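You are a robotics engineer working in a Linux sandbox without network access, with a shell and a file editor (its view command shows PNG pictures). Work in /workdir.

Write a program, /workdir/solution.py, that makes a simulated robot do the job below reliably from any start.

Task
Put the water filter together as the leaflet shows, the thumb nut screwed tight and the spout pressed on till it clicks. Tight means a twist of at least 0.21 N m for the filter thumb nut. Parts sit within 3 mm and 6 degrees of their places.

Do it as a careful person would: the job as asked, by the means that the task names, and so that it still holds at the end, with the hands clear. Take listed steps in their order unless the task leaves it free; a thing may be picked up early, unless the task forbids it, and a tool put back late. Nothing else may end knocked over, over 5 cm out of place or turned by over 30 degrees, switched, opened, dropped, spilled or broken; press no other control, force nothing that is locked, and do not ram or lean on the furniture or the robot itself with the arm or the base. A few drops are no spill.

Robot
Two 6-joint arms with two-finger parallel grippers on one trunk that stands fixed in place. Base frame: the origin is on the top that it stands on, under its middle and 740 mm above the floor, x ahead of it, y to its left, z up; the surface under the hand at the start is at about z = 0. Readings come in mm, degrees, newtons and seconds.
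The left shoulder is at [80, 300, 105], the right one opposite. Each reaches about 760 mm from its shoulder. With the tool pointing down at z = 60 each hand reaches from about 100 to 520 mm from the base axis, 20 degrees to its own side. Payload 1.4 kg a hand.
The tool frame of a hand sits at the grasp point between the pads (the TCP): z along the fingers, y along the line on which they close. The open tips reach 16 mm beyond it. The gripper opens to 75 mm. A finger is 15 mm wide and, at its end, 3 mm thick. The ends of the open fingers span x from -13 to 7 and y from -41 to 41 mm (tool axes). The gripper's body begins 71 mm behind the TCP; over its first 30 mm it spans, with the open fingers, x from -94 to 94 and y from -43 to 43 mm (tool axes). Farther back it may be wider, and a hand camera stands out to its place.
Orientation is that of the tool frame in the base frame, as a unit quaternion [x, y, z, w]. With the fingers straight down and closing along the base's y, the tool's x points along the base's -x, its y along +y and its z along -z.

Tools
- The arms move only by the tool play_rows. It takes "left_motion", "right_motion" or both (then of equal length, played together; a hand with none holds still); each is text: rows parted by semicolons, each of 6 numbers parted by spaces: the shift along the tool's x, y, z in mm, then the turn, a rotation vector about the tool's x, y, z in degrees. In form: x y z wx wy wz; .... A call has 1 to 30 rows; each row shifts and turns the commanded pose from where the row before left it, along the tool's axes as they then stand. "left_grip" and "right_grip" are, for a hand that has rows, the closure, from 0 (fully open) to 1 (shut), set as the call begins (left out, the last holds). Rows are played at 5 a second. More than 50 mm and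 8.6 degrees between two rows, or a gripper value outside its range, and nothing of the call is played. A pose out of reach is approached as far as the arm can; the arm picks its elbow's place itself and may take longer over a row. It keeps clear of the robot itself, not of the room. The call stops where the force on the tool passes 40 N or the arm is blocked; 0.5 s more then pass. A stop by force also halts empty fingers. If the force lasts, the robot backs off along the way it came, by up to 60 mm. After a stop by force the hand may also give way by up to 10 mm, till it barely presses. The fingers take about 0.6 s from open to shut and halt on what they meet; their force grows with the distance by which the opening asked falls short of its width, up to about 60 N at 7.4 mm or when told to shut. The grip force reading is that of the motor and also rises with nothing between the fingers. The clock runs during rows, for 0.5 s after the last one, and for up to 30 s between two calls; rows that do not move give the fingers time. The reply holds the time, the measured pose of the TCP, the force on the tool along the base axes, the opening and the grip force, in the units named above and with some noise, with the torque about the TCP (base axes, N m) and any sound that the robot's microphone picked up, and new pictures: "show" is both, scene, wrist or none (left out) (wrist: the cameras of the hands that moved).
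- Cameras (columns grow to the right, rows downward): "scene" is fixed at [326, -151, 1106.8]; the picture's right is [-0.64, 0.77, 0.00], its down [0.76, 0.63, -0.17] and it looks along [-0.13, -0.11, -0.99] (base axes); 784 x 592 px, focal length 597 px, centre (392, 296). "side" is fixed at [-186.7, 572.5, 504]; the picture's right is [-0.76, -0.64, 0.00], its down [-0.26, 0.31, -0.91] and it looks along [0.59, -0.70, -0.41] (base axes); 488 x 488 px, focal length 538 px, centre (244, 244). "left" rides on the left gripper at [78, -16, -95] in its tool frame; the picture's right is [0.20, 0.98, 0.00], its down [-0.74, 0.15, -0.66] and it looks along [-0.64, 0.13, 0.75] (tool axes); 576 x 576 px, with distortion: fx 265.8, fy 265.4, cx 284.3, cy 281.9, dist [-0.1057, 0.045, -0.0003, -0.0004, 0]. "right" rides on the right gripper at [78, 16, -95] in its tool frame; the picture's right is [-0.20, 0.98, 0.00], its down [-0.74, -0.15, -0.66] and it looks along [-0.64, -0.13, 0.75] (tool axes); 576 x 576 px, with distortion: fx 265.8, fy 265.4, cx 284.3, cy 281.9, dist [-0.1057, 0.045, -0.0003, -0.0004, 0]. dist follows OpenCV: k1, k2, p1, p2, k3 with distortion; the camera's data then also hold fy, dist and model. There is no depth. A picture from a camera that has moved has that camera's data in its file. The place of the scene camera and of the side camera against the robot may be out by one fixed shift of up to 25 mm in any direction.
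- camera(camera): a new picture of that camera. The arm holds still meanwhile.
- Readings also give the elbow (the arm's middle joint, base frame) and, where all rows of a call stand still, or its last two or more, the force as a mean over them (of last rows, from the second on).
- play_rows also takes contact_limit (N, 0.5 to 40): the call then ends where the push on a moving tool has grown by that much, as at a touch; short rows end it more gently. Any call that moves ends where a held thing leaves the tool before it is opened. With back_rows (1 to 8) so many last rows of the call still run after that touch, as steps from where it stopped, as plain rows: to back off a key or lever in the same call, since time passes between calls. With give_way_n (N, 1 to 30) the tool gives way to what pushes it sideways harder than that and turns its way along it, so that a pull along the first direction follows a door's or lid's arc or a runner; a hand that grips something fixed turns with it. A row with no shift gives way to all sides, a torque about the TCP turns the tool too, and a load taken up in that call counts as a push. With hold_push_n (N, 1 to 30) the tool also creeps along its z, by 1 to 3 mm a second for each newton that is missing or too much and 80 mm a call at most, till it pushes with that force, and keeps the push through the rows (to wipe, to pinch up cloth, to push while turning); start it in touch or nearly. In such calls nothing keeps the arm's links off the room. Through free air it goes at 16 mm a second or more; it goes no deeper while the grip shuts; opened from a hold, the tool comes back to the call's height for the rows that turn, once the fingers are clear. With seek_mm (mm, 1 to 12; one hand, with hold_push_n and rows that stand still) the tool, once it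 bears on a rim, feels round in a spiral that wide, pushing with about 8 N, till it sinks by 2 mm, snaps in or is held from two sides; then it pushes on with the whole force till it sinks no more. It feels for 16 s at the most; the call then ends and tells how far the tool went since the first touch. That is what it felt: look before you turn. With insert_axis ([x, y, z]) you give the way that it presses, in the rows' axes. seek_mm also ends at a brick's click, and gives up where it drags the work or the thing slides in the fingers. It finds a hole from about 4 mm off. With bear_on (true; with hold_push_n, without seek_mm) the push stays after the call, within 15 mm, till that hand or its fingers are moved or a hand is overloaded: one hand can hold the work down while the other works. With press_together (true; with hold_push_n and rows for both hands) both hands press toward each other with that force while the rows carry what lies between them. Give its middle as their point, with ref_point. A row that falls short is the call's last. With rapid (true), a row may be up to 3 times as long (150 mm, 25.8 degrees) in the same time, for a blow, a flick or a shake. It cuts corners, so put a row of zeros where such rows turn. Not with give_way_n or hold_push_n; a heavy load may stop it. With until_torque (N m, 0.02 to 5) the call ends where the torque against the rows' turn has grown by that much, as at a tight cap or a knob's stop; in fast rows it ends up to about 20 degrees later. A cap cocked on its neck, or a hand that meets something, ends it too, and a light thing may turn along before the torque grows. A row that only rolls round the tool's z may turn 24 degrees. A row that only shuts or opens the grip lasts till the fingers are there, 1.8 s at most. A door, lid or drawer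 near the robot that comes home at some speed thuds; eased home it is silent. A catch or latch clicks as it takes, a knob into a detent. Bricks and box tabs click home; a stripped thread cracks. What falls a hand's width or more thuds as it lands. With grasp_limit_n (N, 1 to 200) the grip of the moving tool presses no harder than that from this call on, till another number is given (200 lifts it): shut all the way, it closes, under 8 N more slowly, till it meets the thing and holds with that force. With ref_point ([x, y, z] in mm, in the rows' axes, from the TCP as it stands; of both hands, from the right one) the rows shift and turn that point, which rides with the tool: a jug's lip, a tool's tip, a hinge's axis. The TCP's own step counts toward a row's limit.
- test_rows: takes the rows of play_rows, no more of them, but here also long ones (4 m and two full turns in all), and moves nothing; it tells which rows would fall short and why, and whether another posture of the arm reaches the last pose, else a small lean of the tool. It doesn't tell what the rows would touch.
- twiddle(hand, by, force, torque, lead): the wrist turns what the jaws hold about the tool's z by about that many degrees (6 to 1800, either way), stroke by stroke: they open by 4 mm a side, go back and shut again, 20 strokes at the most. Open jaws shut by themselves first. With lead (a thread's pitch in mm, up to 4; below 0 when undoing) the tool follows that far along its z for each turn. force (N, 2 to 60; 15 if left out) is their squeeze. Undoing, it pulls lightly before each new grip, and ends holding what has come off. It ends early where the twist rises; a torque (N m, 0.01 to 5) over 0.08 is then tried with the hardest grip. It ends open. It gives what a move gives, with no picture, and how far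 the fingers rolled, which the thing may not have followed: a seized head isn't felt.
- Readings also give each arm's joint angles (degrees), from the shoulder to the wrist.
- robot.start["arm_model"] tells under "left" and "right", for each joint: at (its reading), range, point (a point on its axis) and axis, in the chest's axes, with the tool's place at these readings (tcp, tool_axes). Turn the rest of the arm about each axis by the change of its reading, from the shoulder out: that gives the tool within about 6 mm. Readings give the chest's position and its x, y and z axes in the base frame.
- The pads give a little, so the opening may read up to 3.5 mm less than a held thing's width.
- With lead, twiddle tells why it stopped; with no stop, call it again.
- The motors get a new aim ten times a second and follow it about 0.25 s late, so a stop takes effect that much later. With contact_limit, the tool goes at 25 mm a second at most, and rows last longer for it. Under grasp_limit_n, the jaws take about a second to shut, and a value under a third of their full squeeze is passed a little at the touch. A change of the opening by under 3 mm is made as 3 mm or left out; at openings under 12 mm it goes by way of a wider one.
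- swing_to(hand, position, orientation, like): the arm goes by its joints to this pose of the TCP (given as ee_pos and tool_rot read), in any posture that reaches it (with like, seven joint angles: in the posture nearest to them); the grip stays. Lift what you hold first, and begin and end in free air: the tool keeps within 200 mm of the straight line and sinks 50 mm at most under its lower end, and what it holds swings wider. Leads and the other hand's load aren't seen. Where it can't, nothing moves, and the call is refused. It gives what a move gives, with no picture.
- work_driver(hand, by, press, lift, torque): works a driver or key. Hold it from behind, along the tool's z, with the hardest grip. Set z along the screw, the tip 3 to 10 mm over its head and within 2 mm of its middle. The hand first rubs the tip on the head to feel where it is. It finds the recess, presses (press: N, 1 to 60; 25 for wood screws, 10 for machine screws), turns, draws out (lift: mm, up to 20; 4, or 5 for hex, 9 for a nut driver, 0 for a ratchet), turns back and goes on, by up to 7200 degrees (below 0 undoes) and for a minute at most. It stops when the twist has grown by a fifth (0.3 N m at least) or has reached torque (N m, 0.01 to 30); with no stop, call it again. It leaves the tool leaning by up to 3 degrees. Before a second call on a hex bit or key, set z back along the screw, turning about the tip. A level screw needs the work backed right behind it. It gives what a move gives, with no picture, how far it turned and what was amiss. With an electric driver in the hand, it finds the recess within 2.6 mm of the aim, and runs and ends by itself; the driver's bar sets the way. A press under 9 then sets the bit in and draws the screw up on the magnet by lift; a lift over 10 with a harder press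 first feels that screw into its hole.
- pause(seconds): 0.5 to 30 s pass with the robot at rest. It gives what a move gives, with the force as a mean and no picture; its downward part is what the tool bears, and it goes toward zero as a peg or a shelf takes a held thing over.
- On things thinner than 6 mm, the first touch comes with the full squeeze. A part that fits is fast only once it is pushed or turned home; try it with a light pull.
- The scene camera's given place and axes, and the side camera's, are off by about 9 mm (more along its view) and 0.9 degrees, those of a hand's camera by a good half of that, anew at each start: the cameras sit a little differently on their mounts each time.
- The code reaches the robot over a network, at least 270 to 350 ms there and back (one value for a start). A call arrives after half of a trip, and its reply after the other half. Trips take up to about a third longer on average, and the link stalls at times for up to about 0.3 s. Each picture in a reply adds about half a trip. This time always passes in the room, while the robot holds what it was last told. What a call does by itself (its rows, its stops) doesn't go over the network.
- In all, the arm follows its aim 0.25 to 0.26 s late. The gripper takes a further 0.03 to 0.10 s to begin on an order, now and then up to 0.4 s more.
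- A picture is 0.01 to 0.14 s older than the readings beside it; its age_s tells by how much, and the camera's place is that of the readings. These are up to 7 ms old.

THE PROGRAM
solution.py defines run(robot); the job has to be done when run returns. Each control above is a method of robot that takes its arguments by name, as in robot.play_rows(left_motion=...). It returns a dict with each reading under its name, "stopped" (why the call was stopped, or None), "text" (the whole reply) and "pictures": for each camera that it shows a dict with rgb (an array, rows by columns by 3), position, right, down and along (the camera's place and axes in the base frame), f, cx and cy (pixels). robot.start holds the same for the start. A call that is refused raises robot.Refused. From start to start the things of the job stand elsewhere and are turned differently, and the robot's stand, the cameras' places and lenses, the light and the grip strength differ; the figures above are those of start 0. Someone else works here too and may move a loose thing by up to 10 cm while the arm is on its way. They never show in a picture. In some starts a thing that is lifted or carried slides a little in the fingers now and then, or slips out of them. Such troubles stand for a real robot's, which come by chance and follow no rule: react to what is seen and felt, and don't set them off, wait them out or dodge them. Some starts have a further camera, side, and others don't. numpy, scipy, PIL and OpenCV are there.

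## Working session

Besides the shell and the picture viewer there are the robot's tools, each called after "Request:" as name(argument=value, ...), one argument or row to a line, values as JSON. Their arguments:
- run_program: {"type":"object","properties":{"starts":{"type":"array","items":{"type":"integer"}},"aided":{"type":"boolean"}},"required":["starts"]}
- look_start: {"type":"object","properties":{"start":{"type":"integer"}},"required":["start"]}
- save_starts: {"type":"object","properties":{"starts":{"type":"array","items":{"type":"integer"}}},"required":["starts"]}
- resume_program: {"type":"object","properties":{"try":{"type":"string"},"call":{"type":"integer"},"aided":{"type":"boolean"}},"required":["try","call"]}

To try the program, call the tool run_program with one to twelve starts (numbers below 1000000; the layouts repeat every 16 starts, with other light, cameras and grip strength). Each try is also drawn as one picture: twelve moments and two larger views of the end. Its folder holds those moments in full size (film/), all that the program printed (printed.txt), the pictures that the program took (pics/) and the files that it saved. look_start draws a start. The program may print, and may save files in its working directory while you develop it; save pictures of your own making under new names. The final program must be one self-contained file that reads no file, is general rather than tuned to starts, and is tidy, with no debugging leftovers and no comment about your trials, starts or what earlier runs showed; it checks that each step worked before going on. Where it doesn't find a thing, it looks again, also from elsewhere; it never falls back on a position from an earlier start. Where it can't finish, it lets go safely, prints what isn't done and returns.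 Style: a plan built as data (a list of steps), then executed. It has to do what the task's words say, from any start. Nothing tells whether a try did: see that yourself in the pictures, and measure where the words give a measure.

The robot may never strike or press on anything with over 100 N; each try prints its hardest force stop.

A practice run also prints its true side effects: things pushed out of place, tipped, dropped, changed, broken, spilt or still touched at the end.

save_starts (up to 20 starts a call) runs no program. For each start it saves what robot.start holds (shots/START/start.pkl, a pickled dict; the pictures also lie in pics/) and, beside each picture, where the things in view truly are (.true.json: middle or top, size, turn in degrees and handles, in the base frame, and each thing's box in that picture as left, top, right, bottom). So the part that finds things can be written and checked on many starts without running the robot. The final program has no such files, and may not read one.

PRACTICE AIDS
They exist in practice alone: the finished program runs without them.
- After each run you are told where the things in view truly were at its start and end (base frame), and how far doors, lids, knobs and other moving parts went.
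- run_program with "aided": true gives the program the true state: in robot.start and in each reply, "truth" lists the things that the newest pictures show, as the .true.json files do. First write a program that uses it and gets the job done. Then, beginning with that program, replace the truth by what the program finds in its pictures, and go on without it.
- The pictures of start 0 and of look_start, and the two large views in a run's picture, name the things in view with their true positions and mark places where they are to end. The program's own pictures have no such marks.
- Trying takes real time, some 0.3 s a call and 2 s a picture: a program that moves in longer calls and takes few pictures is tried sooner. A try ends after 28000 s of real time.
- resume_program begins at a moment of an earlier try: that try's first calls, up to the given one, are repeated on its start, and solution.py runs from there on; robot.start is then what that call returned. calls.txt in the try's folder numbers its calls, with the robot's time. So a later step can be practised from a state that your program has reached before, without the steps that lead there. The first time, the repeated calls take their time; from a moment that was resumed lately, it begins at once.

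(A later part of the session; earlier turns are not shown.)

```bash
cd /workdir && sed -n 278,392p src/h_job.py; cat src/i_plan.py; cp solution.py old/final_b.py
```

```text
    def over(self, z, aside=0.0, axes=None):
        """The tool's pose with the held part upright on its pin's axis, its foot at a height."""
        thing = self.arm.held
        place = self.base.pose([self.axis(thing)[0], 0.0, z]) + aside
        return Pose(righted(thing.pose.axes) if axes is None else axes, place) * thing.local.inverse()

    def lower(self, z, aside=0.0, **options):
        """Take the held part along its pin's axis; tell how far above that height it has stayed."""
        arm = self.arm
        arm.glide(arm.trimmed(self.over(z, aside), arm.held.local.origin), 8.0, **options)
        note_offset(self, arm, z)
        return self.offset(arm.held)[2] - z

    def carry(self):
        """Bring the held part over its pin, following the base if it has moved; if the hand hides it, look from aside."""
        cell, arm, thing, checked = self.cell, self.arm, self.arm.held, False
        for _ in range(4):
            cell.hunt(self.base)
            hold = thing.local.inverse()
            merit, pose = self.stance(thing, arm, hold, self.targets(thing, arm, hold))
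            if merit < -3.0:
                self.put_back()
                raise Mishap("the %s cannot be fitted as it is held" % thing.kind)
            cell.travel(arm, pose * hold)
            self.watch()
            if (self.base.found or checked and not self.base.doubted) and self.astride(thing) < 12.0:
                return
            if not self.base.found and not self.base.doubted:
                checked = cell.inspect(self.base.pose([20.0, 0.0, 40.0]), 0.0, arm) and self.base.found
        raise Mishap("the base does not show under the %s" % thing.kind)

    def enter(self, z, slack):
        """Centre the held part over its pin, lower it to a height, and see that it has gone on."""
        arm, thing, top = self.arm, self.arm.held, self.axis(self.arm.held)[1]
        self.lower(top + 8.0)
        seen = self.watch()
        if self.base.doubted or self.astride(thing) > 8.0:
            raise Mishap("the %s is no longer over its place" % thing.kind)
        if self.astride(thing) > 0.7 or self.offset(thing)[2] > top + 9.0:
            arm.settle(self.over(top + 5.0), thing.local.origin, [0.9, 0.9, 4.0])
            note_offset(self, arm, "settled")
        down = self.slide(z, slack)
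        if seen > self.watch() and thing.kind not in FAINT:
            self.put_back()
            raise Mishap("the %s no longer shows in the fingers" % thing.kind)
        if down and self.threaded(thing):
            return
        if thing.kind == "nut" and thing.fallen:
            self.put_back()
            thing.pointing = -thing.pointing
            raise Mishap("the nut does not go on with this end first")
        self.lift_off()
        raise Mishap("the %s has missed its pin" % thing.kind)

    def slide(self, z, slack):
        """Lower the held part to within `slack` of a height, centring it where it catches; tell whether it got there."""
        thing = self.arm.held
        sight = bearing(thing.pose.origin - self.arm.camera.pose.origin)
        for k, (far, way) in enumerate(PROBES):
            if k > 1 and thing.kind == "sleeve" and self.offset(thing)[2] > 60.0:
                self.return_sleeve()
                raise Mishap("the sleeve does not go over the cartridges")
            if k:
                self.lower(self.offset(thing)[2] + 6.0)
                self.watch()
            if z > self.offset(thing)[2] or self.lower(z, far * heading(sight + way), free=slack + 1.0) < slack:
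                return True
        return False

    def lowest(self, seat):
        """The least height to which the hand can take the held part without meeting anything."""
        cell, arm, thing = self.cell, self.arm, self.arm.held
        for z in np.arange(seat, ROD_TOP - 9.0, 1.5):
            pose = self.over(z)
            if cell.ease(arm, pose) > 1.0 and cell.clearance(arm, pose, grip_for(thing).open, [thing]) > 2.0:
                return z
        return max(seat, ROD_TOP - 9.0)

    def let_go(self):
        arm, thing = self.arm, self.arm.held
        arm.grip(grip_for(thing).open)
        arm.held = None
        return thing

    def expect(self, thing, z):
        """Take a part just let go to rest on its pin at a height; draw the fingers out from under a spout's arch."""
        play = 1.5 if thing.kind in WIDE else 0.5
        pose = Pose(righted(thing.pose.axes), self.base.pose([self.axis(thing)[0], 0.0, z]))
        tilt = 2.0 if thing.kind == "spout" else 0.7
        thing.put(pose, [play, play, 1.0, tilt, tilt, 2.0 * thing.shape.turned], self.base)
        hooked, thing.fallen = thing.fallen and thing.kind == "spout", False
        if hooked:
            self.arm.glide(self.arm.pose * Pose(None, -22.0 * EZ), 8.0)

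    def lose(self, thing):
        """Take a part to have fallen somewhere near."""
        thing.pointing = at_height(thing.pose.axes[:, 2], 0.0)
        thing.put(Pose(righted(thing.pose.axes), at_height(thing.middle(), 0.0)), lying(15.0))
        thing.fallen, thing.home, thing.stray = True, thing.pose.origin, 250.0
        thing.doubt()
        self.fitted = [other for other in self.fitted if other is not thing]

    def put_back(self):
        """Set the held part down where it was taken from."""
        cell, arm, thing = self.cell, self.arm, self.arm.held
        self.lift_off()
        goal, middle = self.source * thing.local.inverse(), thing.shape.height / 2.0 * EZ
        if cell.ease(arm, goal) < 0.0 or self.askew() and thing.shape.height < 50.0:
            goal = Pose(self.taken.axes, self.source(middle) - self.taken.axes @ thing.local(middle))
        self.set_down(goal)

    def return_sleeve(self):
        """Stand the sleeve down again: once it has moved in the fingers it shows too faintly to be led by sight."""
        arm = self.arm
# ---------------------------------------------------------------- the plan

PLAN = [
    ("find the parts", Job.survey, ()),
    ("fit the seal ring", Job.thread, ("ring", 22.0)),
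    ("fit the first strainer disc", Job.thread, ("disc", 22.0)),
    ("fit the carbon cartridge", Job.thread, ("carbon cartridge", 29.0)),
    ("fit the second strainer disc", Job.thread, ("disc", 59.0)),
    ("fit the resin cartridge", Job.thread, ("resin cartridge", 66.0)),
    ("fit the third strainer disc", Job.thread, ("disc", 96.0)),
    ("fit the mineral cartridge", Job.thread, ("mineral cartridge", 103.0)),
    ("fit the sleeve", Job.thread, ("sleeve", 26.0)),
    ("fit the lid", Job.thread, ("lid", 136.0)),
    ("set the thumb nut on the rod", Job.thread, ("nut", NUT_START)),
    ("run the thumb nut down", Job.run_down, ()),
    ("screw the thumb nut tight", Job.tighten, ()),
    ("set the spout on its nipple", Job.thread, ("spout", SPOUT_SEAT + 1.0)),
    ("press the spout on", Job.press_spout, ()),
    ("take the hands clear", Job.withdraw, ()),
]
ATTEMPTS = 10


def carry_out(job, label, action, arguments):
    """Do one step, starting it anew after a mishap."""
    for attempt in range(ATTEMPTS):
        try:
            if attempt:
                job.regroup()
            return action(job, *arguments)
        except Mishap as mishap:
            print("%s: %s" % (label, mishap))
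    raise Trouble("it went wrong %d times" % ATTEMPTS)


def run(robot):
    job = Job(Cell(robot))
    for done, step in enumerate(PLAN):
        try:
            carry_out(job, *step)
        except (Trouble, robot.Refused) as trouble:
            print("Stopped: %s. Not done: %s." % (trouble, "; ".join(label for label, _, _ in PLAN[done:])))
            with suppress(Trouble, robot.Refused):
                job.leave_off()
            return
    print("The water filter is assembled.")
```

```bash
cd /workdir && cat mock2.py | head -30; export OMP_NUM_THREADS=1; time python3 mock2.py 031_start35/p0 1 0.05 3 4 2>&1 | tail -8; diff solution.py old/final_b.py | head -3
```

```text
s=open('mock.py').read().replace("if t.kind!='tray': t.put(Pose(t.pose.axes,t.pose.origin+np.r_[R.rng.normal(size=2)*15,0]),lying(1))",
"""if t.kind!='tray':
                p=t.middle()+np.r_[R.rng.normal(size=2)*15,0];P=Pose(righted(t.pose.axes),at_height(p,6*(t.kind!='base')+7*(t.kind in ON_RIBS)))
                if t.shape.postures and R.rng.random()<.7: P=Pose(turn(EZ,R.rng.uniform(0,360)),at_height(p,18))*t.shape.postures[0]
                t.put(P,lying(1));t.fallen=P.toppled() or t.fallen and t.kind in ON_RIBS""")
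exec(s)
set the thumb nut on the rod: the left arm was stopped (force)
run the thumb nut down: the left arm was stopped (force)
screw the thumb nut tight: the nut has left the fingers
The thumb nut is tight: 0.35 N m.
set the spout on its nipple: the left arm was stopped (held thing left)
set the spout on its nipple: the left arm was stopped (held thing left)
press the spout on: the fingers did not get the spout
4 DONE 494 19s
real	0m35.730s
user	0m35.102s
sys	0m0.607s
```

Request:
run_program(
  starts=[61,62,63,64,65,66,67,68,69,70,71,75],
)

```text
start 61: the program ran to its end; ended at 1017 s after 400 calls; force stops 0; side effects: none; picture: runs/044_start61/film.png
truly, at the start (base frame, mm): filter base middle [321.0, -220.0, 82.0], turned -171.0 degrees; seal ring middle [217.0, 210.0, 15.0], turned -98.0 degrees; strainer disc middle [260.0, -372.0, 17.0], turned -90.0 degrees; carbon cartridge middle [380.0, -440.0, 21.0], turned -90.0 degrees; strainer disc middle [260.0, -440.0, 17.0], turned -90.0 degrees; resin cartridge middle [380.0, -508.0, 21.0], turned -90.0 degrees; strainer disc middle [260.0, -508.0, 17.0], turned -90.0 degrees; mineral cartridge middle [380.0, -372.0, 21.0], turned -90.0 degrees; filter sleeve middle [375.0, 188.0, 64.0], turned -98.0 degrees; filter lid middle [283.0, 145.0, 14.0], turned -98.0 degrees; filter thumb nut middle [201.0, 101.0, 16.0], turned -98.0 degrees; filter spout middle [337.0, 77.0, 66.0], turned 172.0 degrees; cartridge tray middle [330.0, -440.0, 9.0], turned -90.0 degrees; housing tray middle [283.0, 145.0, 10.0], turned -98.0 degrees; filter leaflet middle [588.0, -161.0, 133.0], turned -92.0 degrees; small washing tub middle [315.0, -680.0, 45.0], turned -90.0 degrees
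truly, at the end (base frame, mm): filter base middle [322.0, -219.0, 82.0], turned -170.0 degrees; seal ring middle [341.0, -215.0, 24.0], turned -154.0 degrees; strainer disc middle [341.0, -216.0, 26.0], turned -41.0 degrees; carbon cartridge middle [341.0, -216.0, 44.0], turned -49.0 degrees; strainer disc middle [341.0, -216.0, 62.0], turned -36.0 degrees; resin cartridge middle [341.0, -216.0, 81.0], turned -39.0 degrees; strainer disc middle [341.0, -216.0, 99.0], turned -23.0 degrees; mineral cartridge middle [341.0, -216.0, 118.0], turned -59.0 degrees; filter sleeve middle [342.0, -216.0, 84.0], turned -124.0 degrees; filter lid middle [341.0, -215.0, 144.0], turned -153.0 degrees; filter thumb nut middle [341.0, -216.0, 162.0], turned 159.0 degrees; filter spout middle [253.0, -231.0, 86.0], turned -172.0 degrees; cartridge tray middle [330.0, -439.0, 9.0], turned -90.0 degrees; housing tray middle [283.0, 145.0, 10.0], turned -98.0 degrees; small washing tub middle [315.0, -680.0, 45.0], turned -90.0 degrees; small yellow t-shirt middle [326.0, -688.0, 36.0], its own corners (two of the hem, then the upper outer ends) [[301.0, -736.0, 5.0], [309.0, -668.0, 5.0], [294.0, -604.0, 5.0], [367.0, -733.0, 5.0]], the middle of its top edge [344.0, -628.0, 40.0], 19% lying open
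fit the sleeve: something keeps the fingers from the sleeve
The thumb nut is tight: 0.27 N m.
The water filter is assembled.

start 62: the program ran to its end; ended at 1074 s after 399 calls; force stops 0; side effects: none; picture: runs/044_start62/film.png
truly, at the start (base frame, mm): filter base middle [286.0, -193.0, 82.0], turned -2.0 degrees; seal ring middle [154.0, 161.0, 15.0], turned -95.0 degrees; strainer disc middle [210.0, -422.0, 17.0], turned -90.0 degrees; carbon cartridge middle [330.0, -490.0, 21.0], turned -90.0 degrees; strainer disc middle [210.0, -490.0, 17.0], turned -90.0 degrees; resin cartridge middle [330.0, -558.0, 21.0], turned -90.0 degrees; strainer disc middle [210.0, -558.0, 17.0], turned -90.0 degrees; mineral cartridge middle [330.0, -422.0, 21.0], turned -90.0 degrees; filter sleeve middle [313.0, 148.0, 64.0], turned -95.0 degrees; filter lid middle [224.0, 100.0, 14.0], turned -95.0 degrees; filter thumb nut middle [144.0, 52.0, 16.0], turned -95.0 degrees; filter spout middle [281.0, 35.0, 66.0], turned 175.0 degrees; small washing tub middle [265.0, -730.0, 45.0], turned -90.0 degrees; small yellow t-shirt middle [276.0, -738.0, 36.0], its own corners (two of the hem, then the upper outer ends) [[251.0, -786.0, 5.0], [259.0, -718.0, 5.0], [244.0, -654.0, 5.0], [317.0, -783.0, 5.0]], the middle of its top edge [294.0, -678.0, 40.0], 19% lying open; cartridge tray middle [280.0, -490.0, 9.0], turned -90.0 degrees; housing tray middle [224.0, 100.0, 10.0], turned -95.0 degrees
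truly, at the end (base frame, mm): filter base middle [285.0, -194.0, 82.0], turned -2.0 degrees; seal ring middle [265.0, -193.0, 24.0], turned -144.0 degrees; strainer disc middle [265.0, -193.0, 26.0], turned -4.0 degrees; carbon cartridge middle [266.0, -193.0, 44.0], turned -29.0 degrees; strainer disc middle [265.0, -193.0, 62.0], turned -15.0 degrees; resin cartridge middle [266.0, -193.0, 81.0], turned -17.0 degrees; strainer disc middle [265.0, -193.0, 99.0], turned -1.0 degrees; mineral cartridge middle [266.0, -193.0, 118.0], turned -22.0 degrees; filter sleeve middle [265.0, -192.0, 84.0], turned -129.0 degrees; filter lid middle [265.0, -193.0, 144.0], turned -137.0 degrees; filter thumb nut middle [265.0, -193.0, 162.0], turned 163.0 degrees; filter spout middle [355.0, -195.0, 86.0], turned 0.0 degrees; cartridge tray middle [282.0, -488.0, 9.0], turned -90.0 degrees; small washing tub middle [265.0, -730.0, 45.0], turned -90.0 degrees; small yellow t-shirt middle [276.0, -738.0, 36.0], its own corners (two of the hem, then the upper outer ends) [[251.0, -786.0, 5.0], [259.0, -718.0, 5.0], [244.0, -654.0, 5.0], [317.0, -783.0, 5.0]], the middle of its top edge [294.0, -678.0, 40.0], 19% lying open; housing tray middle [224.0, 100.0, 10.0], turned -95.0 degrees
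fit the mineral cartridge: the mineral cartridge does not show where it was
The thumb nut is tight: 0.30 N m.
press the spout on: the spout does not show where it was
The water filter is assembled.

start 63: the program ran to its end; ended at 1154 s after 423 calls; force stops 0; side effects: none; picture: runs/044_start63/film.png
truly, at the start (base frame, mm): filter base middle [356.0, 71.0, 82.0], turned 15.0 degrees; seal ring middle [191.0, 411.0, 15.0], turned -90.0 degrees; strainer disc middle [260.0, -172.0, 17.0], turned -90.0 degrees; carbon cartridge middle [380.0, -240.0, 21.0], turned -90.0 degrees; strainer disc middle [260.0, -240.0, 17.0], turned -90.0 degrees; resin cartridge middle [380.0, -308.0, 21.0], turned -90.0 degrees; strainer disc middle [260.0, -308.0, 17.0], turned -90.0 degrees; mineral cartridge middle [380.0, -172.0, 21.0], turned -90.0 degrees; filter sleeve middle [351.0, 411.0, 64.0], turned -90.0 degrees; filter lid middle [267.0, 356.0, 14.0], turned -90.0 degrees; filter thumb nut middle [192.0, 301.0, 16.0], turned -90.0 degrees; filter spout middle [329.0, 296.0, 66.0], turned -180.0 degrees; cartridge tray middle [330.0, -240.0, 9.0], turned -90.0 degrees; housing tray middle [267.0, 356.0, 10.0], turned -90.0 degrees; small yellow t-shirt middle [326.0, -488.0, 36.0], its own corners (two of the hem, then the upper outer ends) [[301.0, -536.0, 5.0], [309.0, -468.0, 5.0], [294.0, -404.0, 5.0], [367.0, -533.0, 5.0]], the middle of its top edge [344.0, -428.0, 40.0], 19% lying open; small washing tub middle [315.0, -480.0, 45.0], turned -90.0 degrees
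truly, at the end (base frame, mm): filter base middle [356.0, 71.0, 82.0], turned 15.0 degrees; seal ring middle [337.0, 65.0, 24.0], turned 99.0 degrees; strainer disc middle [336.0, 66.0, 26.0], turned -61.0 degrees; carbon cartridge middle [337.0, 66.0, 44.0], turned -46.0 degrees; strainer disc middle [337.0, 66.0, 62.0], turned -59.0 degrees; resin cartridge middle [336.0, 66.0, 81.0], turned -37.0 degrees; strainer disc middle [336.0, 66.0, 99.0], turned 7.0 degrees; mineral cartridge middle [336.0, 66.0, 118.0], turned -76.0 degrees; filter sleeve middle [336.0, 66.0, 84.0], turned -150.0 degrees; filter lid middle [337.0, 66.0, 144.0], turned -154.0 degrees; filter thumb nut middle [337.0, 66.0, 162.0], turned 135.0 degrees; filter spout middle [423.0, 89.0, 86.0], turned 15.0 degrees; housing tray middle [267.0, 356.0, 10.0], turned -90.0 degrees; small yellow t-shirt middle [326.0, -488.0, 36.0], its own corners (two of the hem, then the upper outer ends) [[301.0, -536.0, 5.0], [309.0, -468.0, 5.0], [294.0, -404.0, 5.0], [367.0, -533.0, 5.0]], the middle of its top edge [344.0, -428.0, 40.0], 19% lying open; small washing tub middle [315.0, -480.0, 45.0], turned -90.0 degrees; cartridge tray middle [330.0, -240.0, 9.0], turned -90.0 degrees
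The thumb nut is tight: 0.35 N m.
The water filter is assembled.

start 64: the program ran to its end; ended at 1036 s after 384 calls; force stops 0; side effects: none; picture: runs/044_start64/film.png
truly, at the start (base frame, mm): filter base middle [348.0, -243.0, 82.0], turned -57.0 degrees; seal ring middle [220.0, 124.0, 15.0], turned -89.0 degrees; strainer disc middle [260.0, -472.0, 17.0], turned -90.0 degrees; carbon cartridge middle [380.0, -540.0, 21.0], turned -90.0 degrees; strainer disc middle [260.0, -540.0, 17.0], turned -90.0 degrees; resin cartridge middle [380.0, -608.0, 21.0], turned -90.0 degrees; strainer disc middle [260.0, -608.0, 17.0], turned -90.0 degrees; mineral cartridge middle [380.0, -472.0, 21.0], turned -90.0 degrees; filter sleeve middle [380.0, 127.0, 64.0], turned -89.0 degrees; filter lid middle [296.0, 70.0, 14.0], turned -89.0 degrees; filter thumb nut middle [222.0, 14.0, 16.0], turned -89.0 degrees; filter spout middle [360.0, 12.0, 66.0], turned -179.0 degrees; cartridge tray middle [330.0, -540.0, 9.0], turned -90.0 degrees; small washing tub middle [315.0, -780.0, 45.0], turned -90.0 degrees; small yellow t-shirt middle [326.0, -788.0, 36.0], its own corners (two of the hem, then the upper outer ends) [[301.0, -836.0, 5.0], [309.0, -768.0, 5.0], [294.0, -704.0, 5.0], [367.0, -833.0, 5.0]], the middle of its top edge [344.0, -728.0, 40.0], 19% lying open; housing tray middle [296.0, 70.0, 10.0], turned -89.0 degrees
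truly, at the end (base frame, mm): filter base middle [348.0, -243.0, 82.0], turned -57.0 degrees; seal ring middle [337.0, -226.0, 24.0], turned -142.0 degrees; strainer disc middle [337.0, -226.0, 26.0], turned -33.0 degrees; carbon cartridge middle [337.0, -227.0, 44.0], turned -37.0 degrees; strainer disc middle [337.0, -226.0, 62.0], turned -25.0 degrees; resin cartridge middle [337.0, -226.0, 81.0], turned -30.0 degrees; strainer disc middle [337.0, -226.0, 99.0], turned -18.0 degrees; mineral cartridge middle [336.0, -226.0, 118.0], turned -44.0 degrees; filter sleeve middle [338.0, -226.0, 84.0], turned -143.0 degrees; filter lid middle [337.0, -226.0, 144.0], turned -121.0 degrees; filter thumb nut middle [337.0, -226.0, 162.0], turned 157.0 degrees; filter spout middle [385.0, -301.0, 86.0], turned -56.0 degrees; cartridge tray middle [330.0, -539.0, 9.0], turned -90.0 degrees; orange flannel middle [30.0, 652.0, 234.0], its own corners [[26.0, 789.0, 144.0], [20.0, 525.0, 144.0], [31.0, 525.0, 149.0], [39.0, 782.0, 149.0]], 8% lying open; housing tray middle [296.0, 71.0, 10.0], turned -89.0 degrees; small washing tub middle [315.0, -780.0, 45.0], turned -90.0 degrees
The thumb nut is tight: 0.32 N m.
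The water filter is assembled.

start 65: the program ran to its end; ended at 1133 s after 427 calls; force stops 0; side effects: none; picture: runs/044_start65/film.png
truly, at the start (base frame, mm): filter base middle [333.0, -204.0, 82.0], turned 96.0 degrees; seal ring middle [234.0, 175.0, 15.0], turned -82.0 degrees; strainer disc middle [260.0, -422.0, 17.0], turned -90.0 degrees; carbon cartridge middle [380.0, -490.0, 21.0], turned -90.0 degrees; strainer disc middle [260.0, -490.0, 17.0], turned -90.0 degrees; resin cartridge middle [380.0, -558.0, 21.0], turned -90.0 degrees; strainer disc middle [260.0, -558.0, 17.0], turned -90.0 degrees; mineral cartridge middle [380.0, -422.0, 21.0], turned -90.0 degrees; filter sleeve middle [392.0, 197.0, 64.0], turned -82.0 degrees; filter lid middle [315.0, 131.0, 14.0], turned -82.0 degrees; filter thumb nut middle [249.0, 66.0, 16.0], turned -82.0 degrees; filter spout middle [385.0, 80.0, 66.0], turned -172.0 degrees; small washing tub middle [315.0, -730.0, 45.0], turned -90.0 degrees; small yellow t-shirt middle [326.0, -738.0, 36.0], its own corners (two of the hem, then the upper outer ends) [[301.0, -786.0, 5.0], [309.0, -718.0, 5.0], [294.0, -654.0, 5.0], [367.0, -783.0, 5.0]], the middle of its top edge [344.0, -678.0, 40.0], 19% lying open; housing tray middle [315.0, 131.0, 10.0], turned -82.0 degrees; cartridge tray middle [330.0, -490.0, 9.0], turned -90.0 degrees
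truly, at the end (base frame, mm): filter base middle [333.0, -204.0, 82.0], turned 96.0 degrees; seal ring middle [336.0, -224.0, 24.0], turned -130.0 degrees; strainer disc middle [335.0, -224.0, 26.0], turned -43.0 degrees; carbon cartridge middle [335.0, -224.0, 44.0], turned -45.0 degrees; strainer disc middle [335.0, -224.0, 62.0], turned -29.0 degrees; resin cartridge middle [335.0, -224.0, 81.0], turned -33.0 degrees; strainer disc middle [335.0, -224.0, 99.0], turned -26.0 degrees; mineral cartridge middle [336.0, -224.0, 118.0], turned -53.0 degrees; filter sleeve middle [335.0, -223.0, 84.0], turned -128.0 degrees; filter lid middle [335.0, -224.0, 144.0], turned -136.0 degrees; filter thumb nut middle [335.0, -224.0, 162.0], turned 174.0 degrees; filter spout middle [326.0, -135.0, 86.0], turned 94.0 degrees; cartridge tray middle [331.0, -489.0, 9.0], turned -90.0 degrees; housing tray middle [315.0, 131.0, 10.0], turned -82.0 degrees; small washing tub middle [315.0, -730.0, 45.0], turned -90.0 degrees; small yellow t-shirt middle [326.0, -738.0, 36.0], its own corners (two of the hem, then the upper outer ends) [[301.0, -786.0, 5.0], [309.0, -718.0, 5.0], [294.0, -654.0, 5.0], [367.0, -783.0, 5.0]], the middle of its top edge [344.0, -678.0, 40.0], 19% lying open
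fit the seal ring: the ring has turned in the fingers
The thumb nut is tight: 0.32 N m.
The water filter is assembled.

start 66: the simulator could not run this start; take another

start 67: the program ran to its end; ended at 1323 s after 478 calls; force stops 0; side effects: none; picture: runs/044_start67/film.png
truly, at the start (base frame, mm): filter base middle [326.0, 80.0, 82.0], turned 178.0 degrees; seal ring middle [206.0, 420.0, 15.0], turned -76.0 degrees; strainer disc middle [260.0, -172.0, 17.0], turned -90.0 degrees; carbon cartridge middle [380.0, -240.0, 21.0], turned -90.0 degrees; strainer disc middle [260.0, -240.0, 17.0], turned -90.0 degrees; resin cartridge middle [380.0, -308.0, 21.0], turned -90.0 degrees; strainer disc middle [260.0, -308.0, 17.0], turned -90.0 degrees; mineral cartridge middle [380.0, -172.0, 21.0], turned -90.0 degrees; filter sleeve middle [361.0, 457.0, 64.0], turned -76.0 degrees; filter lid middle [291.0, 384.0, 14.0], turned -76.0 degrees; filter thumb nut middle [231.0, 313.0, 16.0], turned -76.0 degrees; filter spout middle [366.0, 340.0, 66.0], turned -166.0 degrees; cartridge tray middle [330.0, -240.0, 9.0], turned -90.0 degrees; housing tray middle [291.0, 384.0, 10.0], turned -76.0 degrees; filter leaflet middle [569.0, 158.0, 133.0], turned -90.0 degrees; small yellow t-shirt middle [326.0, -488.0, 36.0], its own corners (two of the hem, then the upper outer ends) [[301.0, -536.0, 5.0], [309.0, -468.0, 5.0], [294.0, -404.0, 5.0], [367.0, -533.0, 5.0]], the middle of its top edge [344.0, -428.0, 40.0], 19% lying open
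truly, at the end (base frame, mm): filter base middle [326.0, 80.0, 82.0], turned 178.0 degrees; seal ring middle [346.0, 79.0, 24.0], turned -141.0 degrees; strainer disc middle [347.0, 79.0, 26.0], turned -56.0 degrees; carbon cartridge middle [346.0, 79.0, 44.0], turned -112.0 degrees; strainer disc middle [346.0, 78.0, 62.0], turned -57.0 degrees; resin cartridge middle [346.0, 79.0, 81.0], turned 105.0 degrees; strainer disc middle [346.0, 78.0, 99.0], turned -2.0 degrees; mineral cartridge middle [346.0, 78.0, 118.0], turned -74.0 degrees; filter sleeve middle [346.0, 78.0, 84.0], turned -156.0 degrees; filter lid middle [346.0, 79.0, 144.0], turned -115.0 degrees; filter thumb nut middle [346.0, 79.0, 162.0], turned 155.0 degrees; filter spout middle [257.0, 82.0, 86.0], turned 179.0 degrees; housing tray middle [291.0, 384.0, 10.0], turned -76.0 degrees; small yellow t-shirt middle [326.0, -488.0, 36.0], its own corners (two of the hem, then the upper outer ends) [[301.0, -536.0, 5.0], [309.0, -468.0, 5.0], [294.0, -404.0, 5.0], [367.0, -533.0, 5.0]], the middle of its top edge [344.0, -428.0, 40.0], 19% lying open; small washing tub middle [315.0, -480.0, 45.0], turned -90.0 degrees; cartridge tray middle [330.0, -240.0, 9.0], turned -90.0 degrees
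fit the seal ring: the left arm was stopped (stopped in row 5 (left hand): the held thing left the tool; the commanded pose is now the measured one)
fit the carbon cartridge: the right arm was stopped (stopped in row 7 (right hand): the held thing left the tool; the commanded pose is now the measured one)
fit the carbon cartridge: the carbon cartridge cannot be fitted as it is held
fit the mineral cartridge: the left arm was stopped (stopped in row 7 (left hand): the held thing left the tool; the commanded pose is now the measured one)
The thumb nut is tight: 0.34 N m.
The water filter is assembled.

start 68: the program ran to its end; ended at 1086 s after 407 calls; force stops 0; side effects: none; picture: runs/044_start68/film.png
truly, at the start (base frame, mm): filter base middle [285.0, -258.0, 82.0], turned -4.0 degrees; seal ring middle [138.0, 109.0, 15.0], turned -73.0 degrees; strainer disc middle [210.0, -472.0, 17.0], turned -90.0 degrees; carbon cartridge middle [330.0, -540.0, 21.0], turned -90.0 degrees; strainer disc middle [210.0, -540.0, 17.0], turned -90.0 degrees; resin cartridge middle [330.0, -608.0, 21.0], turned -90.0 degrees; strainer disc middle [210.0, -608.0, 17.0], turned -90.0 degrees; mineral cartridge middle [330.0, -472.0, 21.0], turned -90.0 degrees; filter sleeve middle [291.0, 156.0, 64.0], turned -73.0 degrees; filter lid middle [225.0, 79.0, 14.0], turned -73.0 degrees; filter thumb nut middle [170.0, 4.0, 16.0], turned -73.0 degrees; filter spout middle [303.0, 40.0, 66.0], turned -163.0 degrees; filter leaflet middle [535.0, -339.0, 133.0], turned -88.0 degrees; housing tray middle [225.0, 79.0, 10.0], turned -73.0 degrees; cartridge tray middle [280.0, -540.0, 9.0], turned -90.0 degrees
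truly, at the end (base frame, mm): filter base middle [285.0, -258.0, 82.0], turned -4.0 degrees; seal ring middle [265.0, -256.0, 24.0], turned 178.0 degrees; strainer disc middle [265.0, -256.0, 26.0], turned -35.0 degrees; carbon cartridge middle [265.0, -257.0, 44.0], turned -35.0 degrees; strainer disc middle [264.0, -256.0, 62.0], turned -32.0 degrees; resin cartridge middle [265.0, -256.0, 81.0], turned -21.0 degrees; strainer disc middle [265.0, -256.0, 99.0], turned -10.0 degrees; mineral cartridge middle [264.0, -256.0, 118.0], turned -45.0 degrees; filter sleeve middle [265.0, -256.0, 84.0], turned -128.0 degrees; filter lid middle [265.0, -256.0, 144.0], turned -125.0 degrees; filter thumb nut middle [265.0, -256.0, 162.0], turned 168.0 degrees; filter spout middle [354.0, -263.0, 86.0], turned -4.0 degrees; cartridge tray middle [280.0, -539.0, 9.0], turned -90.0 degrees; small washing tub middle [265.0, -780.0, 45.0], turned -90.0 degrees; housing tray middle [225.0, 79.0, 10.0], turned -73.0 degrees; small yellow t-shirt middle [276.0, -788.0, 36.0], its own corners (two of the hem, then the upper outer ends) [[251.0, -836.0, 5.0], [259.0, -768.0, 5.0], [244.0, -704.0, 5.0], [317.0, -833.0, 5.0]], the middle of its top edge [294.0, -728.0, 40.0], 19% lying open
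fit the seal ring: the fingers did not get the ring
The thumb nut is tight: 0.36 N m.
The water filter is assembled.

start 69: the program ran to its end; ended at 1072 s after 401 calls; force stops 0; side effects: none; picture: runs/044_start69/film.png
truly, at the start (base frame, mm): filter base middle [300.0, -262.0, 82.0], turned -20.0 degrees; seal ring middle [192.0, 183.0, 15.0], turned -82.0 degrees; strainer disc middle [210.0, -422.0, 17.0], turned -90.0 degrees; carbon cartridge middle [330.0, -490.0, 21.0], turned -90.0 degrees; strainer disc middle [210.0, -490.0, 17.0], turned -90.0 degrees; resin cartridge middle [330.0, -558.0, 21.0], turned -90.0 degrees; strainer disc middle [210.0, -558.0, 17.0], turned -90.0 degrees; mineral cartridge middle [330.0, -422.0, 21.0], turned -90.0 degrees; filter sleeve middle [351.0, 204.0, 64.0], turned -82.0 degrees; filter lid middle [274.0, 139.0, 14.0], turned -82.0 degrees; filter thumb nut middle [207.0, 74.0, 16.0], turned -82.0 degrees; filter spout middle [344.0, 88.0, 66.0], turned -172.0 degrees; small washing tub middle [265.0, -730.0, 45.0], turned -90.0 degrees; small yellow t-shirt middle [276.0, -738.0, 36.0], its own corners (two of the hem, then the upper outer ends) [[251.0, -786.0, 5.0], [259.0, -718.0, 5.0], [244.0, -654.0, 5.0], [317.0, -783.0, 5.0]], the middle of its top edge [294.0, -678.0, 40.0], 19% lying open; cartridge tray middle [280.0, -490.0, 9.0], turned -90.0 degrees; housing tray middle [274.0, 139.0, 10.0], turned -82.0 degrees
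truly, at the end (base frame, mm): filter base middle [300.0, -262.0, 82.0], turned -20.0 degrees; seal ring middle [281.0, -255.0, 24.0], turned -147.0 degrees; strainer disc middle [281.0, -255.0, 26.0], turned -16.0 degrees; carbon cartridge middle [281.0, -256.0, 44.0], turned -42.0 degrees; strainer disc middle [281.0, -255.0, 62.0], turned -23.0 degrees; strainer disc middle [280.0, -255.0, 99.0], turned -16.0 degrees; mineral cartridge middle [280.0, -255.0, 118.0], turned -53.0 degrees; filter sleeve middle [282.0, -255.0, 84.0], turned -138.0 degrees; filter lid middle [281.0, -255.0, 144.0], turned -129.0 degrees; filter thumb nut middle [281.0, -255.0, 162.0], turned -178.0 degrees; filter spout middle [365.0, -286.0, 86.0], turned -20.0 degrees; cartridge tray middle [281.0, -490.0, 9.0], turned -90.0 degrees; housing tray middle [274.0, 139.0, 10.0], turned -82.0 degrees; small washing tub middle [265.0, -730.0, 45.0], turned -90.0 degrees; small yellow t-shirt middle [276.0, -738.0, 36.0], its own corners (two of the hem, then the upper outer ends) [[251.0, -786.0, 5.0], [259.0, -718.0, 5.0], [244.0, -654.0, 5.0], [317.0, -783.0, 5.0]], the middle of its top edge [294.0, -678.0, 40.0], 19% lying open; orange flannel middle [-20.0, 702.0, 234.0], its own corners [[-24.0, 839.0, 144.0], [-30.0, 575.0, 144.0], [-19.0, 575.0, 149.0], [-11.0, 832.0, 149.0]], 8% lying open
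The thumb nut is tight: 0.27 N m.
The water filter is assembled.

start 70: the program ran to its end; ended at 1026 s after 381 calls; force stops 0; side effects: none; picture: runs/044_start70/film.png
truly, at the start (base frame, mm): filter base middle [347.0, -240.0, 82.0], turned -119.0 degrees; seal ring middle [197.0, 116.0, 15.0], turned -74.0 degrees; strainer disc middle [260.0, -472.0, 17.0], turned -90.0 degrees; carbon cartridge middle [380.0, -540.0, 21.0], turned -90.0 degrees; strainer disc middle [260.0, -540.0, 17.0], turned -90.0 degrees; resin cartridge middle [380.0, -608.0, 21.0], turned -90.0 degrees; strainer disc middle [260.0, -608.0, 17.0], turned -90.0 degrees; mineral cartridge middle [380.0, -472.0, 21.0], turned -90.0 degrees; filter sleeve middle [351.0, 161.0, 64.0], turned -74.0 degrees; filter lid middle [285.0, 84.0, 14.0], turned -74.0 degrees; filter thumb nut middle [228.0, 10.0, 16.0], turned -74.0 degrees; filter spout middle [362.0, 44.0, 66.0], turned -164.0 degrees; cartridge tray middle [330.0, -540.0, 9.0], turned -90.0 degrees; housing tray middle [285.0, 84.0, 10.0], turned -74.0 degrees; small washing tub middle [315.0, -780.0, 45.0], turned -90.0 degrees; small yellow t-shirt middle [326.0, -788.0, 36.0], its own corners (two of the hem, then the upper outer ends) [[301.0, -836.0, 5.0], [309.0, -768.0, 5.0], [294.0, -704.0, 5.0], [367.0, -833.0, 5.0]], the middle of its top edge [344.0, -728.0, 40.0], 19% lying open
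truly, at the end (base frame, mm): filter base middle [347.0, -240.0, 82.0], turned -119.0 degrees; seal ring middle [356.0, -222.0, 24.0], turned -123.0 degrees; strainer disc middle [357.0, -222.0, 26.0], turned -29.0 degrees; carbon cartridge middle [357.0, -223.0, 44.0], turned -35.0 degrees; strainer disc middle [357.0, -222.0, 62.0], turned -25.0 degrees; resin cartridge middle [357.0, -222.0, 81.0], turned -31.0 degrees; strainer disc middle [357.0, -222.0, 99.0], turned -16.0 degrees; mineral cartridge middle [356.0, -222.0, 118.0], turned -47.0 degrees; filter sleeve middle [356.0, -221.0, 84.0], turned -120.0 degrees; filter lid middle [356.0, -222.0, 144.0], turned -124.0 degrees; filter thumb nut middle [357.0, -222.0, 162.0], turned 175.0 degrees; filter spout middle [313.0, -301.0, 86.0], turned -119.0 degrees; cartridge tray middle [331.0, -540.0, 9.0], turned -90.0 degrees; housing tray middle [285.0, 84.0, 10.0], turned -74.0 degrees; small washing tub middle [315.0, -780.0, 45.0], turned -90.0 degrees; small yellow t-shirt middle [326.0, -788.0, 36.0], its own corners (two of the hem, then the upper outer ends) [[301.0, -836.0, 5.0], [309.0, -768.0, 5.0], [294.0, -704.0, 5.0], [367.0, -833.0, 5.0]], the middle of its top edge [344.0, -728.0, 40.0], 19% lying open
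The thumb nut is tight: 0.34 N m.
The water filter is assembled.

start 71: the program ran to its end; ended at 1078 s after 383 calls; force stops 0; side effects: none; picture: runs/044_start71/film.png
truly, at the start (base frame, mm): filter base middle [266.0, 103.0, 82.0], turned 78.0 degrees; seal ring middle [243.0, 445.0, 15.0], turned -96.0 degrees; strainer disc middle [260.0, -172.0, 17.0], turned -90.0 degrees; carbon cartridge middle [380.0, -240.0, 21.0], turned -90.0 degrees; strainer disc middle [260.0, -240.0, 17.0], turned -90.0 degrees; resin cartridge middle [380.0, -308.0, 21.0], turned -90.0 degrees; strainer disc middle [260.0, -308.0, 17.0], turned -90.0 degrees; mineral cartridge middle [380.0, -172.0, 21.0], turned -90.0 degrees; filter sleeve middle [402.0, 427.0, 64.0], turned -96.0 degrees; filter lid middle [311.0, 382.0, 14.0], turned -96.0 degrees; filter thumb nut middle [230.0, 335.0, 16.0], turned -96.0 degrees; filter spout middle [366.0, 315.0, 66.0], turned 174.0 degrees; cartridge tray middle [330.0, -240.0, 9.0], turned -90.0 degrees; housing tray middle [311.0, 382.0, 10.0], turned -96.0 degrees; small yellow t-shirt middle [326.0, -488.0, 36.0], its own corners (two of the hem, then the upper outer ends) [[301.0, -536.0, 5.0], [309.0, -468.0, 5.0], [294.0, -404.0, 5.0], [367.0, -533.0, 5.0]], the middle of its top edge [344.0, -428.0, 40.0], 19% lying open; small washing tub middle [315.0, -480.0, 45.0], turned -90.0 degrees
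truly, at the end (base frame, mm): filter base middle [266.0, 103.0, 82.0], turned 78.0 degrees; seal ring middle [262.0, 83.0, 24.0], turned 155.0 degrees; strainer disc middle [262.0, 83.0, 26.0], turned -69.0 degrees; carbon cartridge middle [261.0, 84.0, 44.0], turned -46.0 degrees; strainer disc middle [262.0, 83.0, 62.0], turned -62.0 degrees; resin cartridge middle [262.0, 83.0, 81.0], turned -18.0 degrees; strainer disc middle [262.0, 84.0, 99.0], turned 18.0 degrees; mineral cartridge middle [261.0, 83.0, 118.0], turned -45.0 degrees; filter sleeve middle [262.0, 83.0, 84.0], turned -165.0 degrees; filter lid middle [261.0, 83.0, 144.0], turned -165.0 degrees; filter thumb nut middle [262.0, 84.0, 162.0], turned 120.0 degrees; filter spout middle [281.0, 171.0, 86.0], turned 78.0 degrees; housing tray middle [311.0, 382.0, 10.0], turned -96.0 degrees; small yellow t-shirt middle [326.0, -488.0, 36.0], its own corners (two of the hem, then the upper outer ends) [[301.0, -536.0, 5.0], [309.0, -468.0, 5.0], [294.0, -404.0, 5.0], [367.0, -533.0, 5.0]], the middle of its top edge [344.0, -428.0, 40.0], 19% lying open; small washing tub middle [315.0, -480.0, 45.0], turned -90.0 degrees; cartridge tray middle [330.0, -240.0, 9.0], turned -90.0 degrees
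The thumb nut is tight: 0.33 N m.
The water filter is assembled.

start 75: the program ran to its end; ended at 1030 s after 395 calls; force stops 0; side effects: none; picture: runs/044_start75/film.png
truly, at the start (base frame, mm): filter base middle [382.0, -215.0, 82.0], turned 82.0 degrees; seal ring middle [217.0, 241.0, 15.0], turned -101.0 degrees; strainer disc middle [260.0, -372.0, 17.0], turned -90.0 degrees; carbon cartridge middle [380.0, -440.0, 21.0], turned -90.0 degrees; strainer disc middle [260.0, -440.0, 17.0], turned -90.0 degrees; resin cartridge middle [380.0, -508.0, 21.0], turned -90.0 degrees; strainer disc middle [260.0, -508.0, 17.0], turned -90.0 degrees; mineral cartridge middle [380.0, -372.0, 21.0], turned -90.0 degrees; filter sleeve middle [374.0, 211.0, 64.0], turned -101.0 degrees; filter lid middle [280.0, 173.0, 14.0], turned -101.0 degrees; filter thumb nut middle [196.0, 133.0, 16.0], turned -101.0 degrees; filter spout middle [330.0, 102.0, 66.0], turned 169.0 degrees; small washing tub middle [315.0, -680.0, 45.0], turned -90.0 degrees; small yellow t-shirt middle [326.0, -688.0, 36.0], its own corners (two of the hem, then the upper outer ends) [[301.0, -736.0, 5.0], [309.0, -668.0, 5.0], [294.0, -604.0, 5.0], [367.0, -733.0, 5.0]], the middle of its top edge [344.0, -628.0, 40.0], 19% lying open; housing tray middle [280.0, 173.0, 10.0], turned -101.0 degrees; cartridge tray middle [330.0, -440.0, 9.0], turned -90.0 degrees
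truly, at the end (base frame, mm): filter base middle [382.0, -216.0, 82.0], turned 82.0 degrees; seal ring middle [379.0, -235.0, 24.0], turned -173.0 degrees; strainer disc middle [379.0, -235.0, 26.0], turned -52.0 degrees; carbon cartridge middle [380.0, -235.0, 44.0], turned -56.0 degrees; strainer disc middle [379.0, -235.0, 62.0], turned -45.0 degrees; resin cartridge middle [379.0, -235.0, 81.0], turned -45.0 degrees; strainer disc middle [379.0, -235.0, 99.0], turned -36.0 degrees; mineral cartridge middle [380.0, -235.0, 118.0], turned -63.0 degrees; filter sleeve middle [379.0, -235.0, 84.0], turned -139.0 degrees; filter lid middle [379.0, -236.0, 144.0], turned -158.0 degrees; filter thumb nut middle [379.0, -235.0, 162.0], turned 153.0 degrees; filter spout middle [392.0, -147.0, 86.0], turned 81.0 degrees; cartridge tray middle [330.0, -440.0, 9.0], turned -90.0 degrees; housing tray middle [280.0, 173.0, 10.0], turned -101.0 degrees; small washing tub middle [315.0, -680.0, 45.0], turned -90.0 degrees; small yellow t-shirt middle [326.0, -688.0, 36.0], its own corners (two of the hem, then the upper outer ends) [[301.0, -736.0, 5.0], [309.0, -668.0, 5.0], [294.0, -604.0, 5.0], [367.0, -733.0, 5.0]], the middle of its top edge [344.0, -628.0, 40.0], 19% lying open
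The thumb nut is tight: 0.32 N m.
The water filter is assembled.
```

View /workdir/runs/044_start69/film.png

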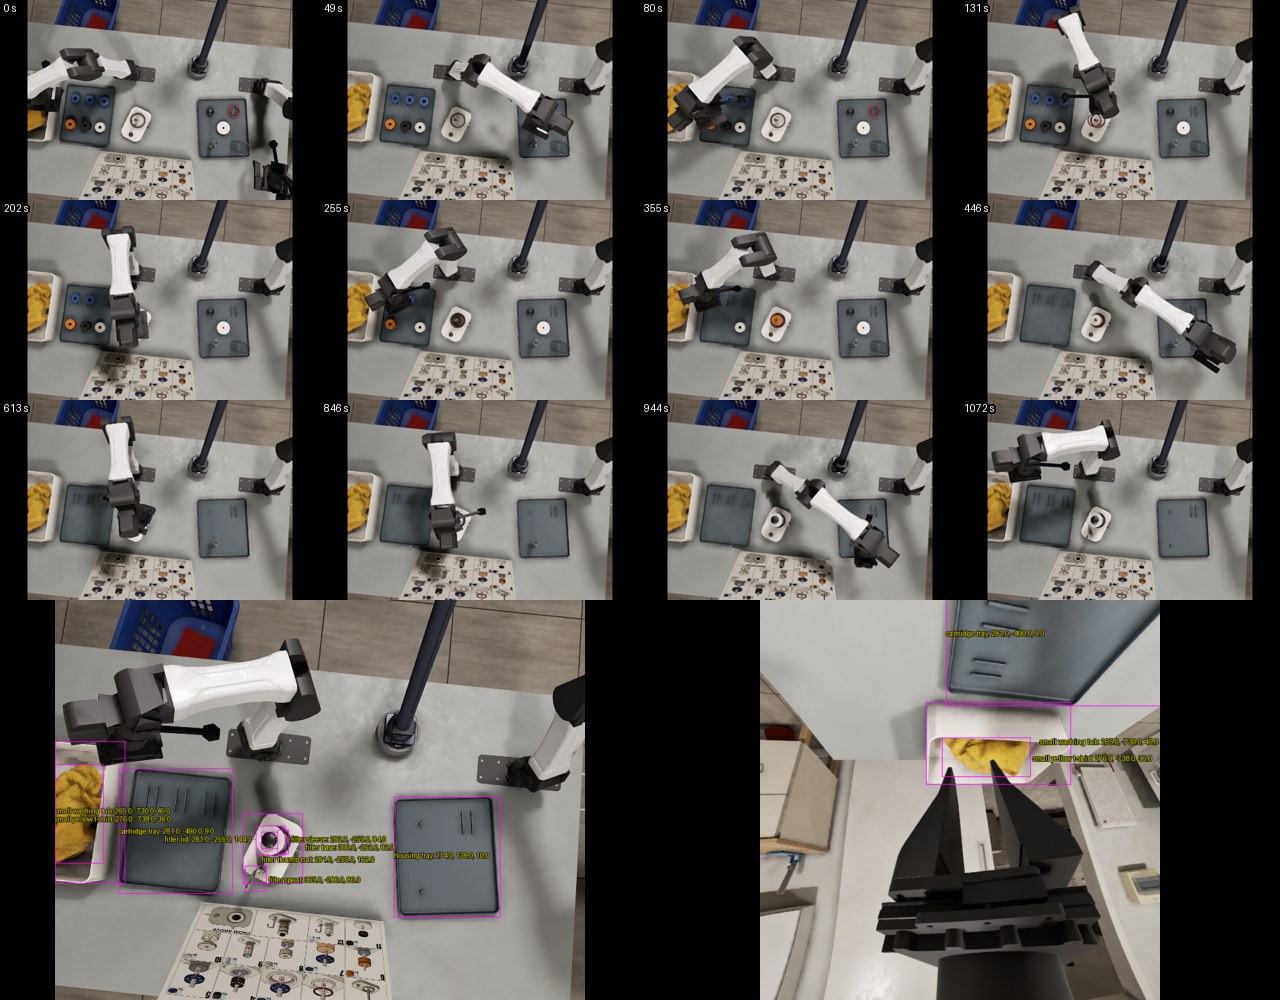

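```bash
cd /workdir && ls runs/044_start69 && head -c 1500 runs/044_start69/calls.txt; echo; grep -n "grasp_limit_n=45\|45.0" runs/044_start69/calls.txt | cut -c1-200 | head
```

```text
calls.txt
film
film.png
pics
printed.txt
solution.py
1 3.0 s play_rows
2 6.6 s play_rows
3 9.7 s play_rows
4 14.3 s play_rows
5 14.7 s camera
6 27.6 s play_rows
7 30.8 s play_rows
8 31.9 s play_rows
9 39.6 s play_rows
10 40.6 s play_rows
11 48.7 s play_rows
12 54.8 s play_rows
13 56.7 s play_rows
14 57.7 s play_rows
15 65.3 s play_rows
16 66.5 s play_rows
17 72.4 s play_rows
18 73.4 s play_rows
19 80.2 s play_rows
20 84.1 s play_rows
21 85.2 s play_rows
22 92.7 s play_rows
23 93.8 s play_rows
24 101.0 s play_rows
25 103.9 s play_rows
26 105.0 s play_rows
27 107.7 s play_rows
28 108.8 s play_rows
29 111.4 s play_rows
30 114.3 s play_rows
31 116.5 s play_rows
32 117.6 s play_rows
33 124.0 s play_rows
34 125.1 s play_rows
35 127.7 s play_rows
36 128.8 s play_rows
37 131.2 s play_rows
38 133.5 s play_rows
39 134.6 s play_rows
40 137.7 s play_rows
41 141.9 s play_rows
42 143.9 s play_rows
43 147.5 s play_rows
44 148.6 s play_rows
45 155.3 s play_rows
46 158.2 s play_rows
47 159.3 s play_rows
48 162.0 s play_rows
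49 163.1 s play_rows
50 165.8 s play_rows
51 169.1 s play_rows
52 171.2 s play_rows
53 172.4 s play_rows
54 179.2 s play_rows
55 180.3 s play_rows
56 183.1 s play_rows
57 184.2 s play_rows
58 186.8 s play_rows
59 189.1 s play_rows
60 190.2 s play_rows
61 193.3 s play_rows
62 196.5 s play_rows
63 198.7 s play_rows
64 201.6 s play_rows
65 202.7 s play_rows
66 207.3 s play_rows
67 208.4 s play_rows
68 211.2 s play_rows
69 212.3 s play_rows
70 215.4 s play_rows
71 218.7 s play_rows
72 220.8 s play_rows
73 221.9 s play_rows
74 22
```

```bash
cd /workdir && grep -H "thumb nut is tight" runs/03[1-9]*/printed.txt runs/044*/printed.txt | sed 's/runs\///; s/\/printed.txt:The thumb nut is tight://' | tr '\n' ' '; echo; for r in runs/033_start* runs/039*; do echo $r; grep -B9 "thumb nut is tight" $r/printed.txt | grep wind | awk '{printf "%s ", $0; print ""}' | cut -c1-120 | tail -7; done 2>/dev/null | head -70
```

```text
038_start48 0.34 N m. 038_start49 0.35 N m. 038_start51 0.33 N m. 038_start52 0.32 N m. 038_start53 0.32 N m. 038_start54 0.31 N m. 038_start55 0.28 N m. 038_start56 0.32 N m. 038_start57 0.34 N m. 038_start58 0.31 N m. 038_start59 0.64 N m. 038_start60 0.36 N m. 039_start48 0.31 N m. 039_start59 0.31 N m. 044_start61 0.27 N m. 044_start62 0.30 N m. 044_start63 0.35 N m. 044_start64 0.32 N m. 044_start65 0.32 N m. 044_start67 0.34 N m. 044_start68 0.36 N m. 044_start69 0.27 N m. 044_start70 0.34 N m. 044_start71 0.33 N m. 044_start75 0.32 N m. 
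runs/033_start106
runs/033_start111
runs/033_start119
runs/033_start20
runs/033_start27
runs/033_start38
runs/033_start42
runs/033_start44
runs/033_start45
runs/033_start46
runs/033_start47
runs/033_start50
runs/039_start48
runs/039_start59
```

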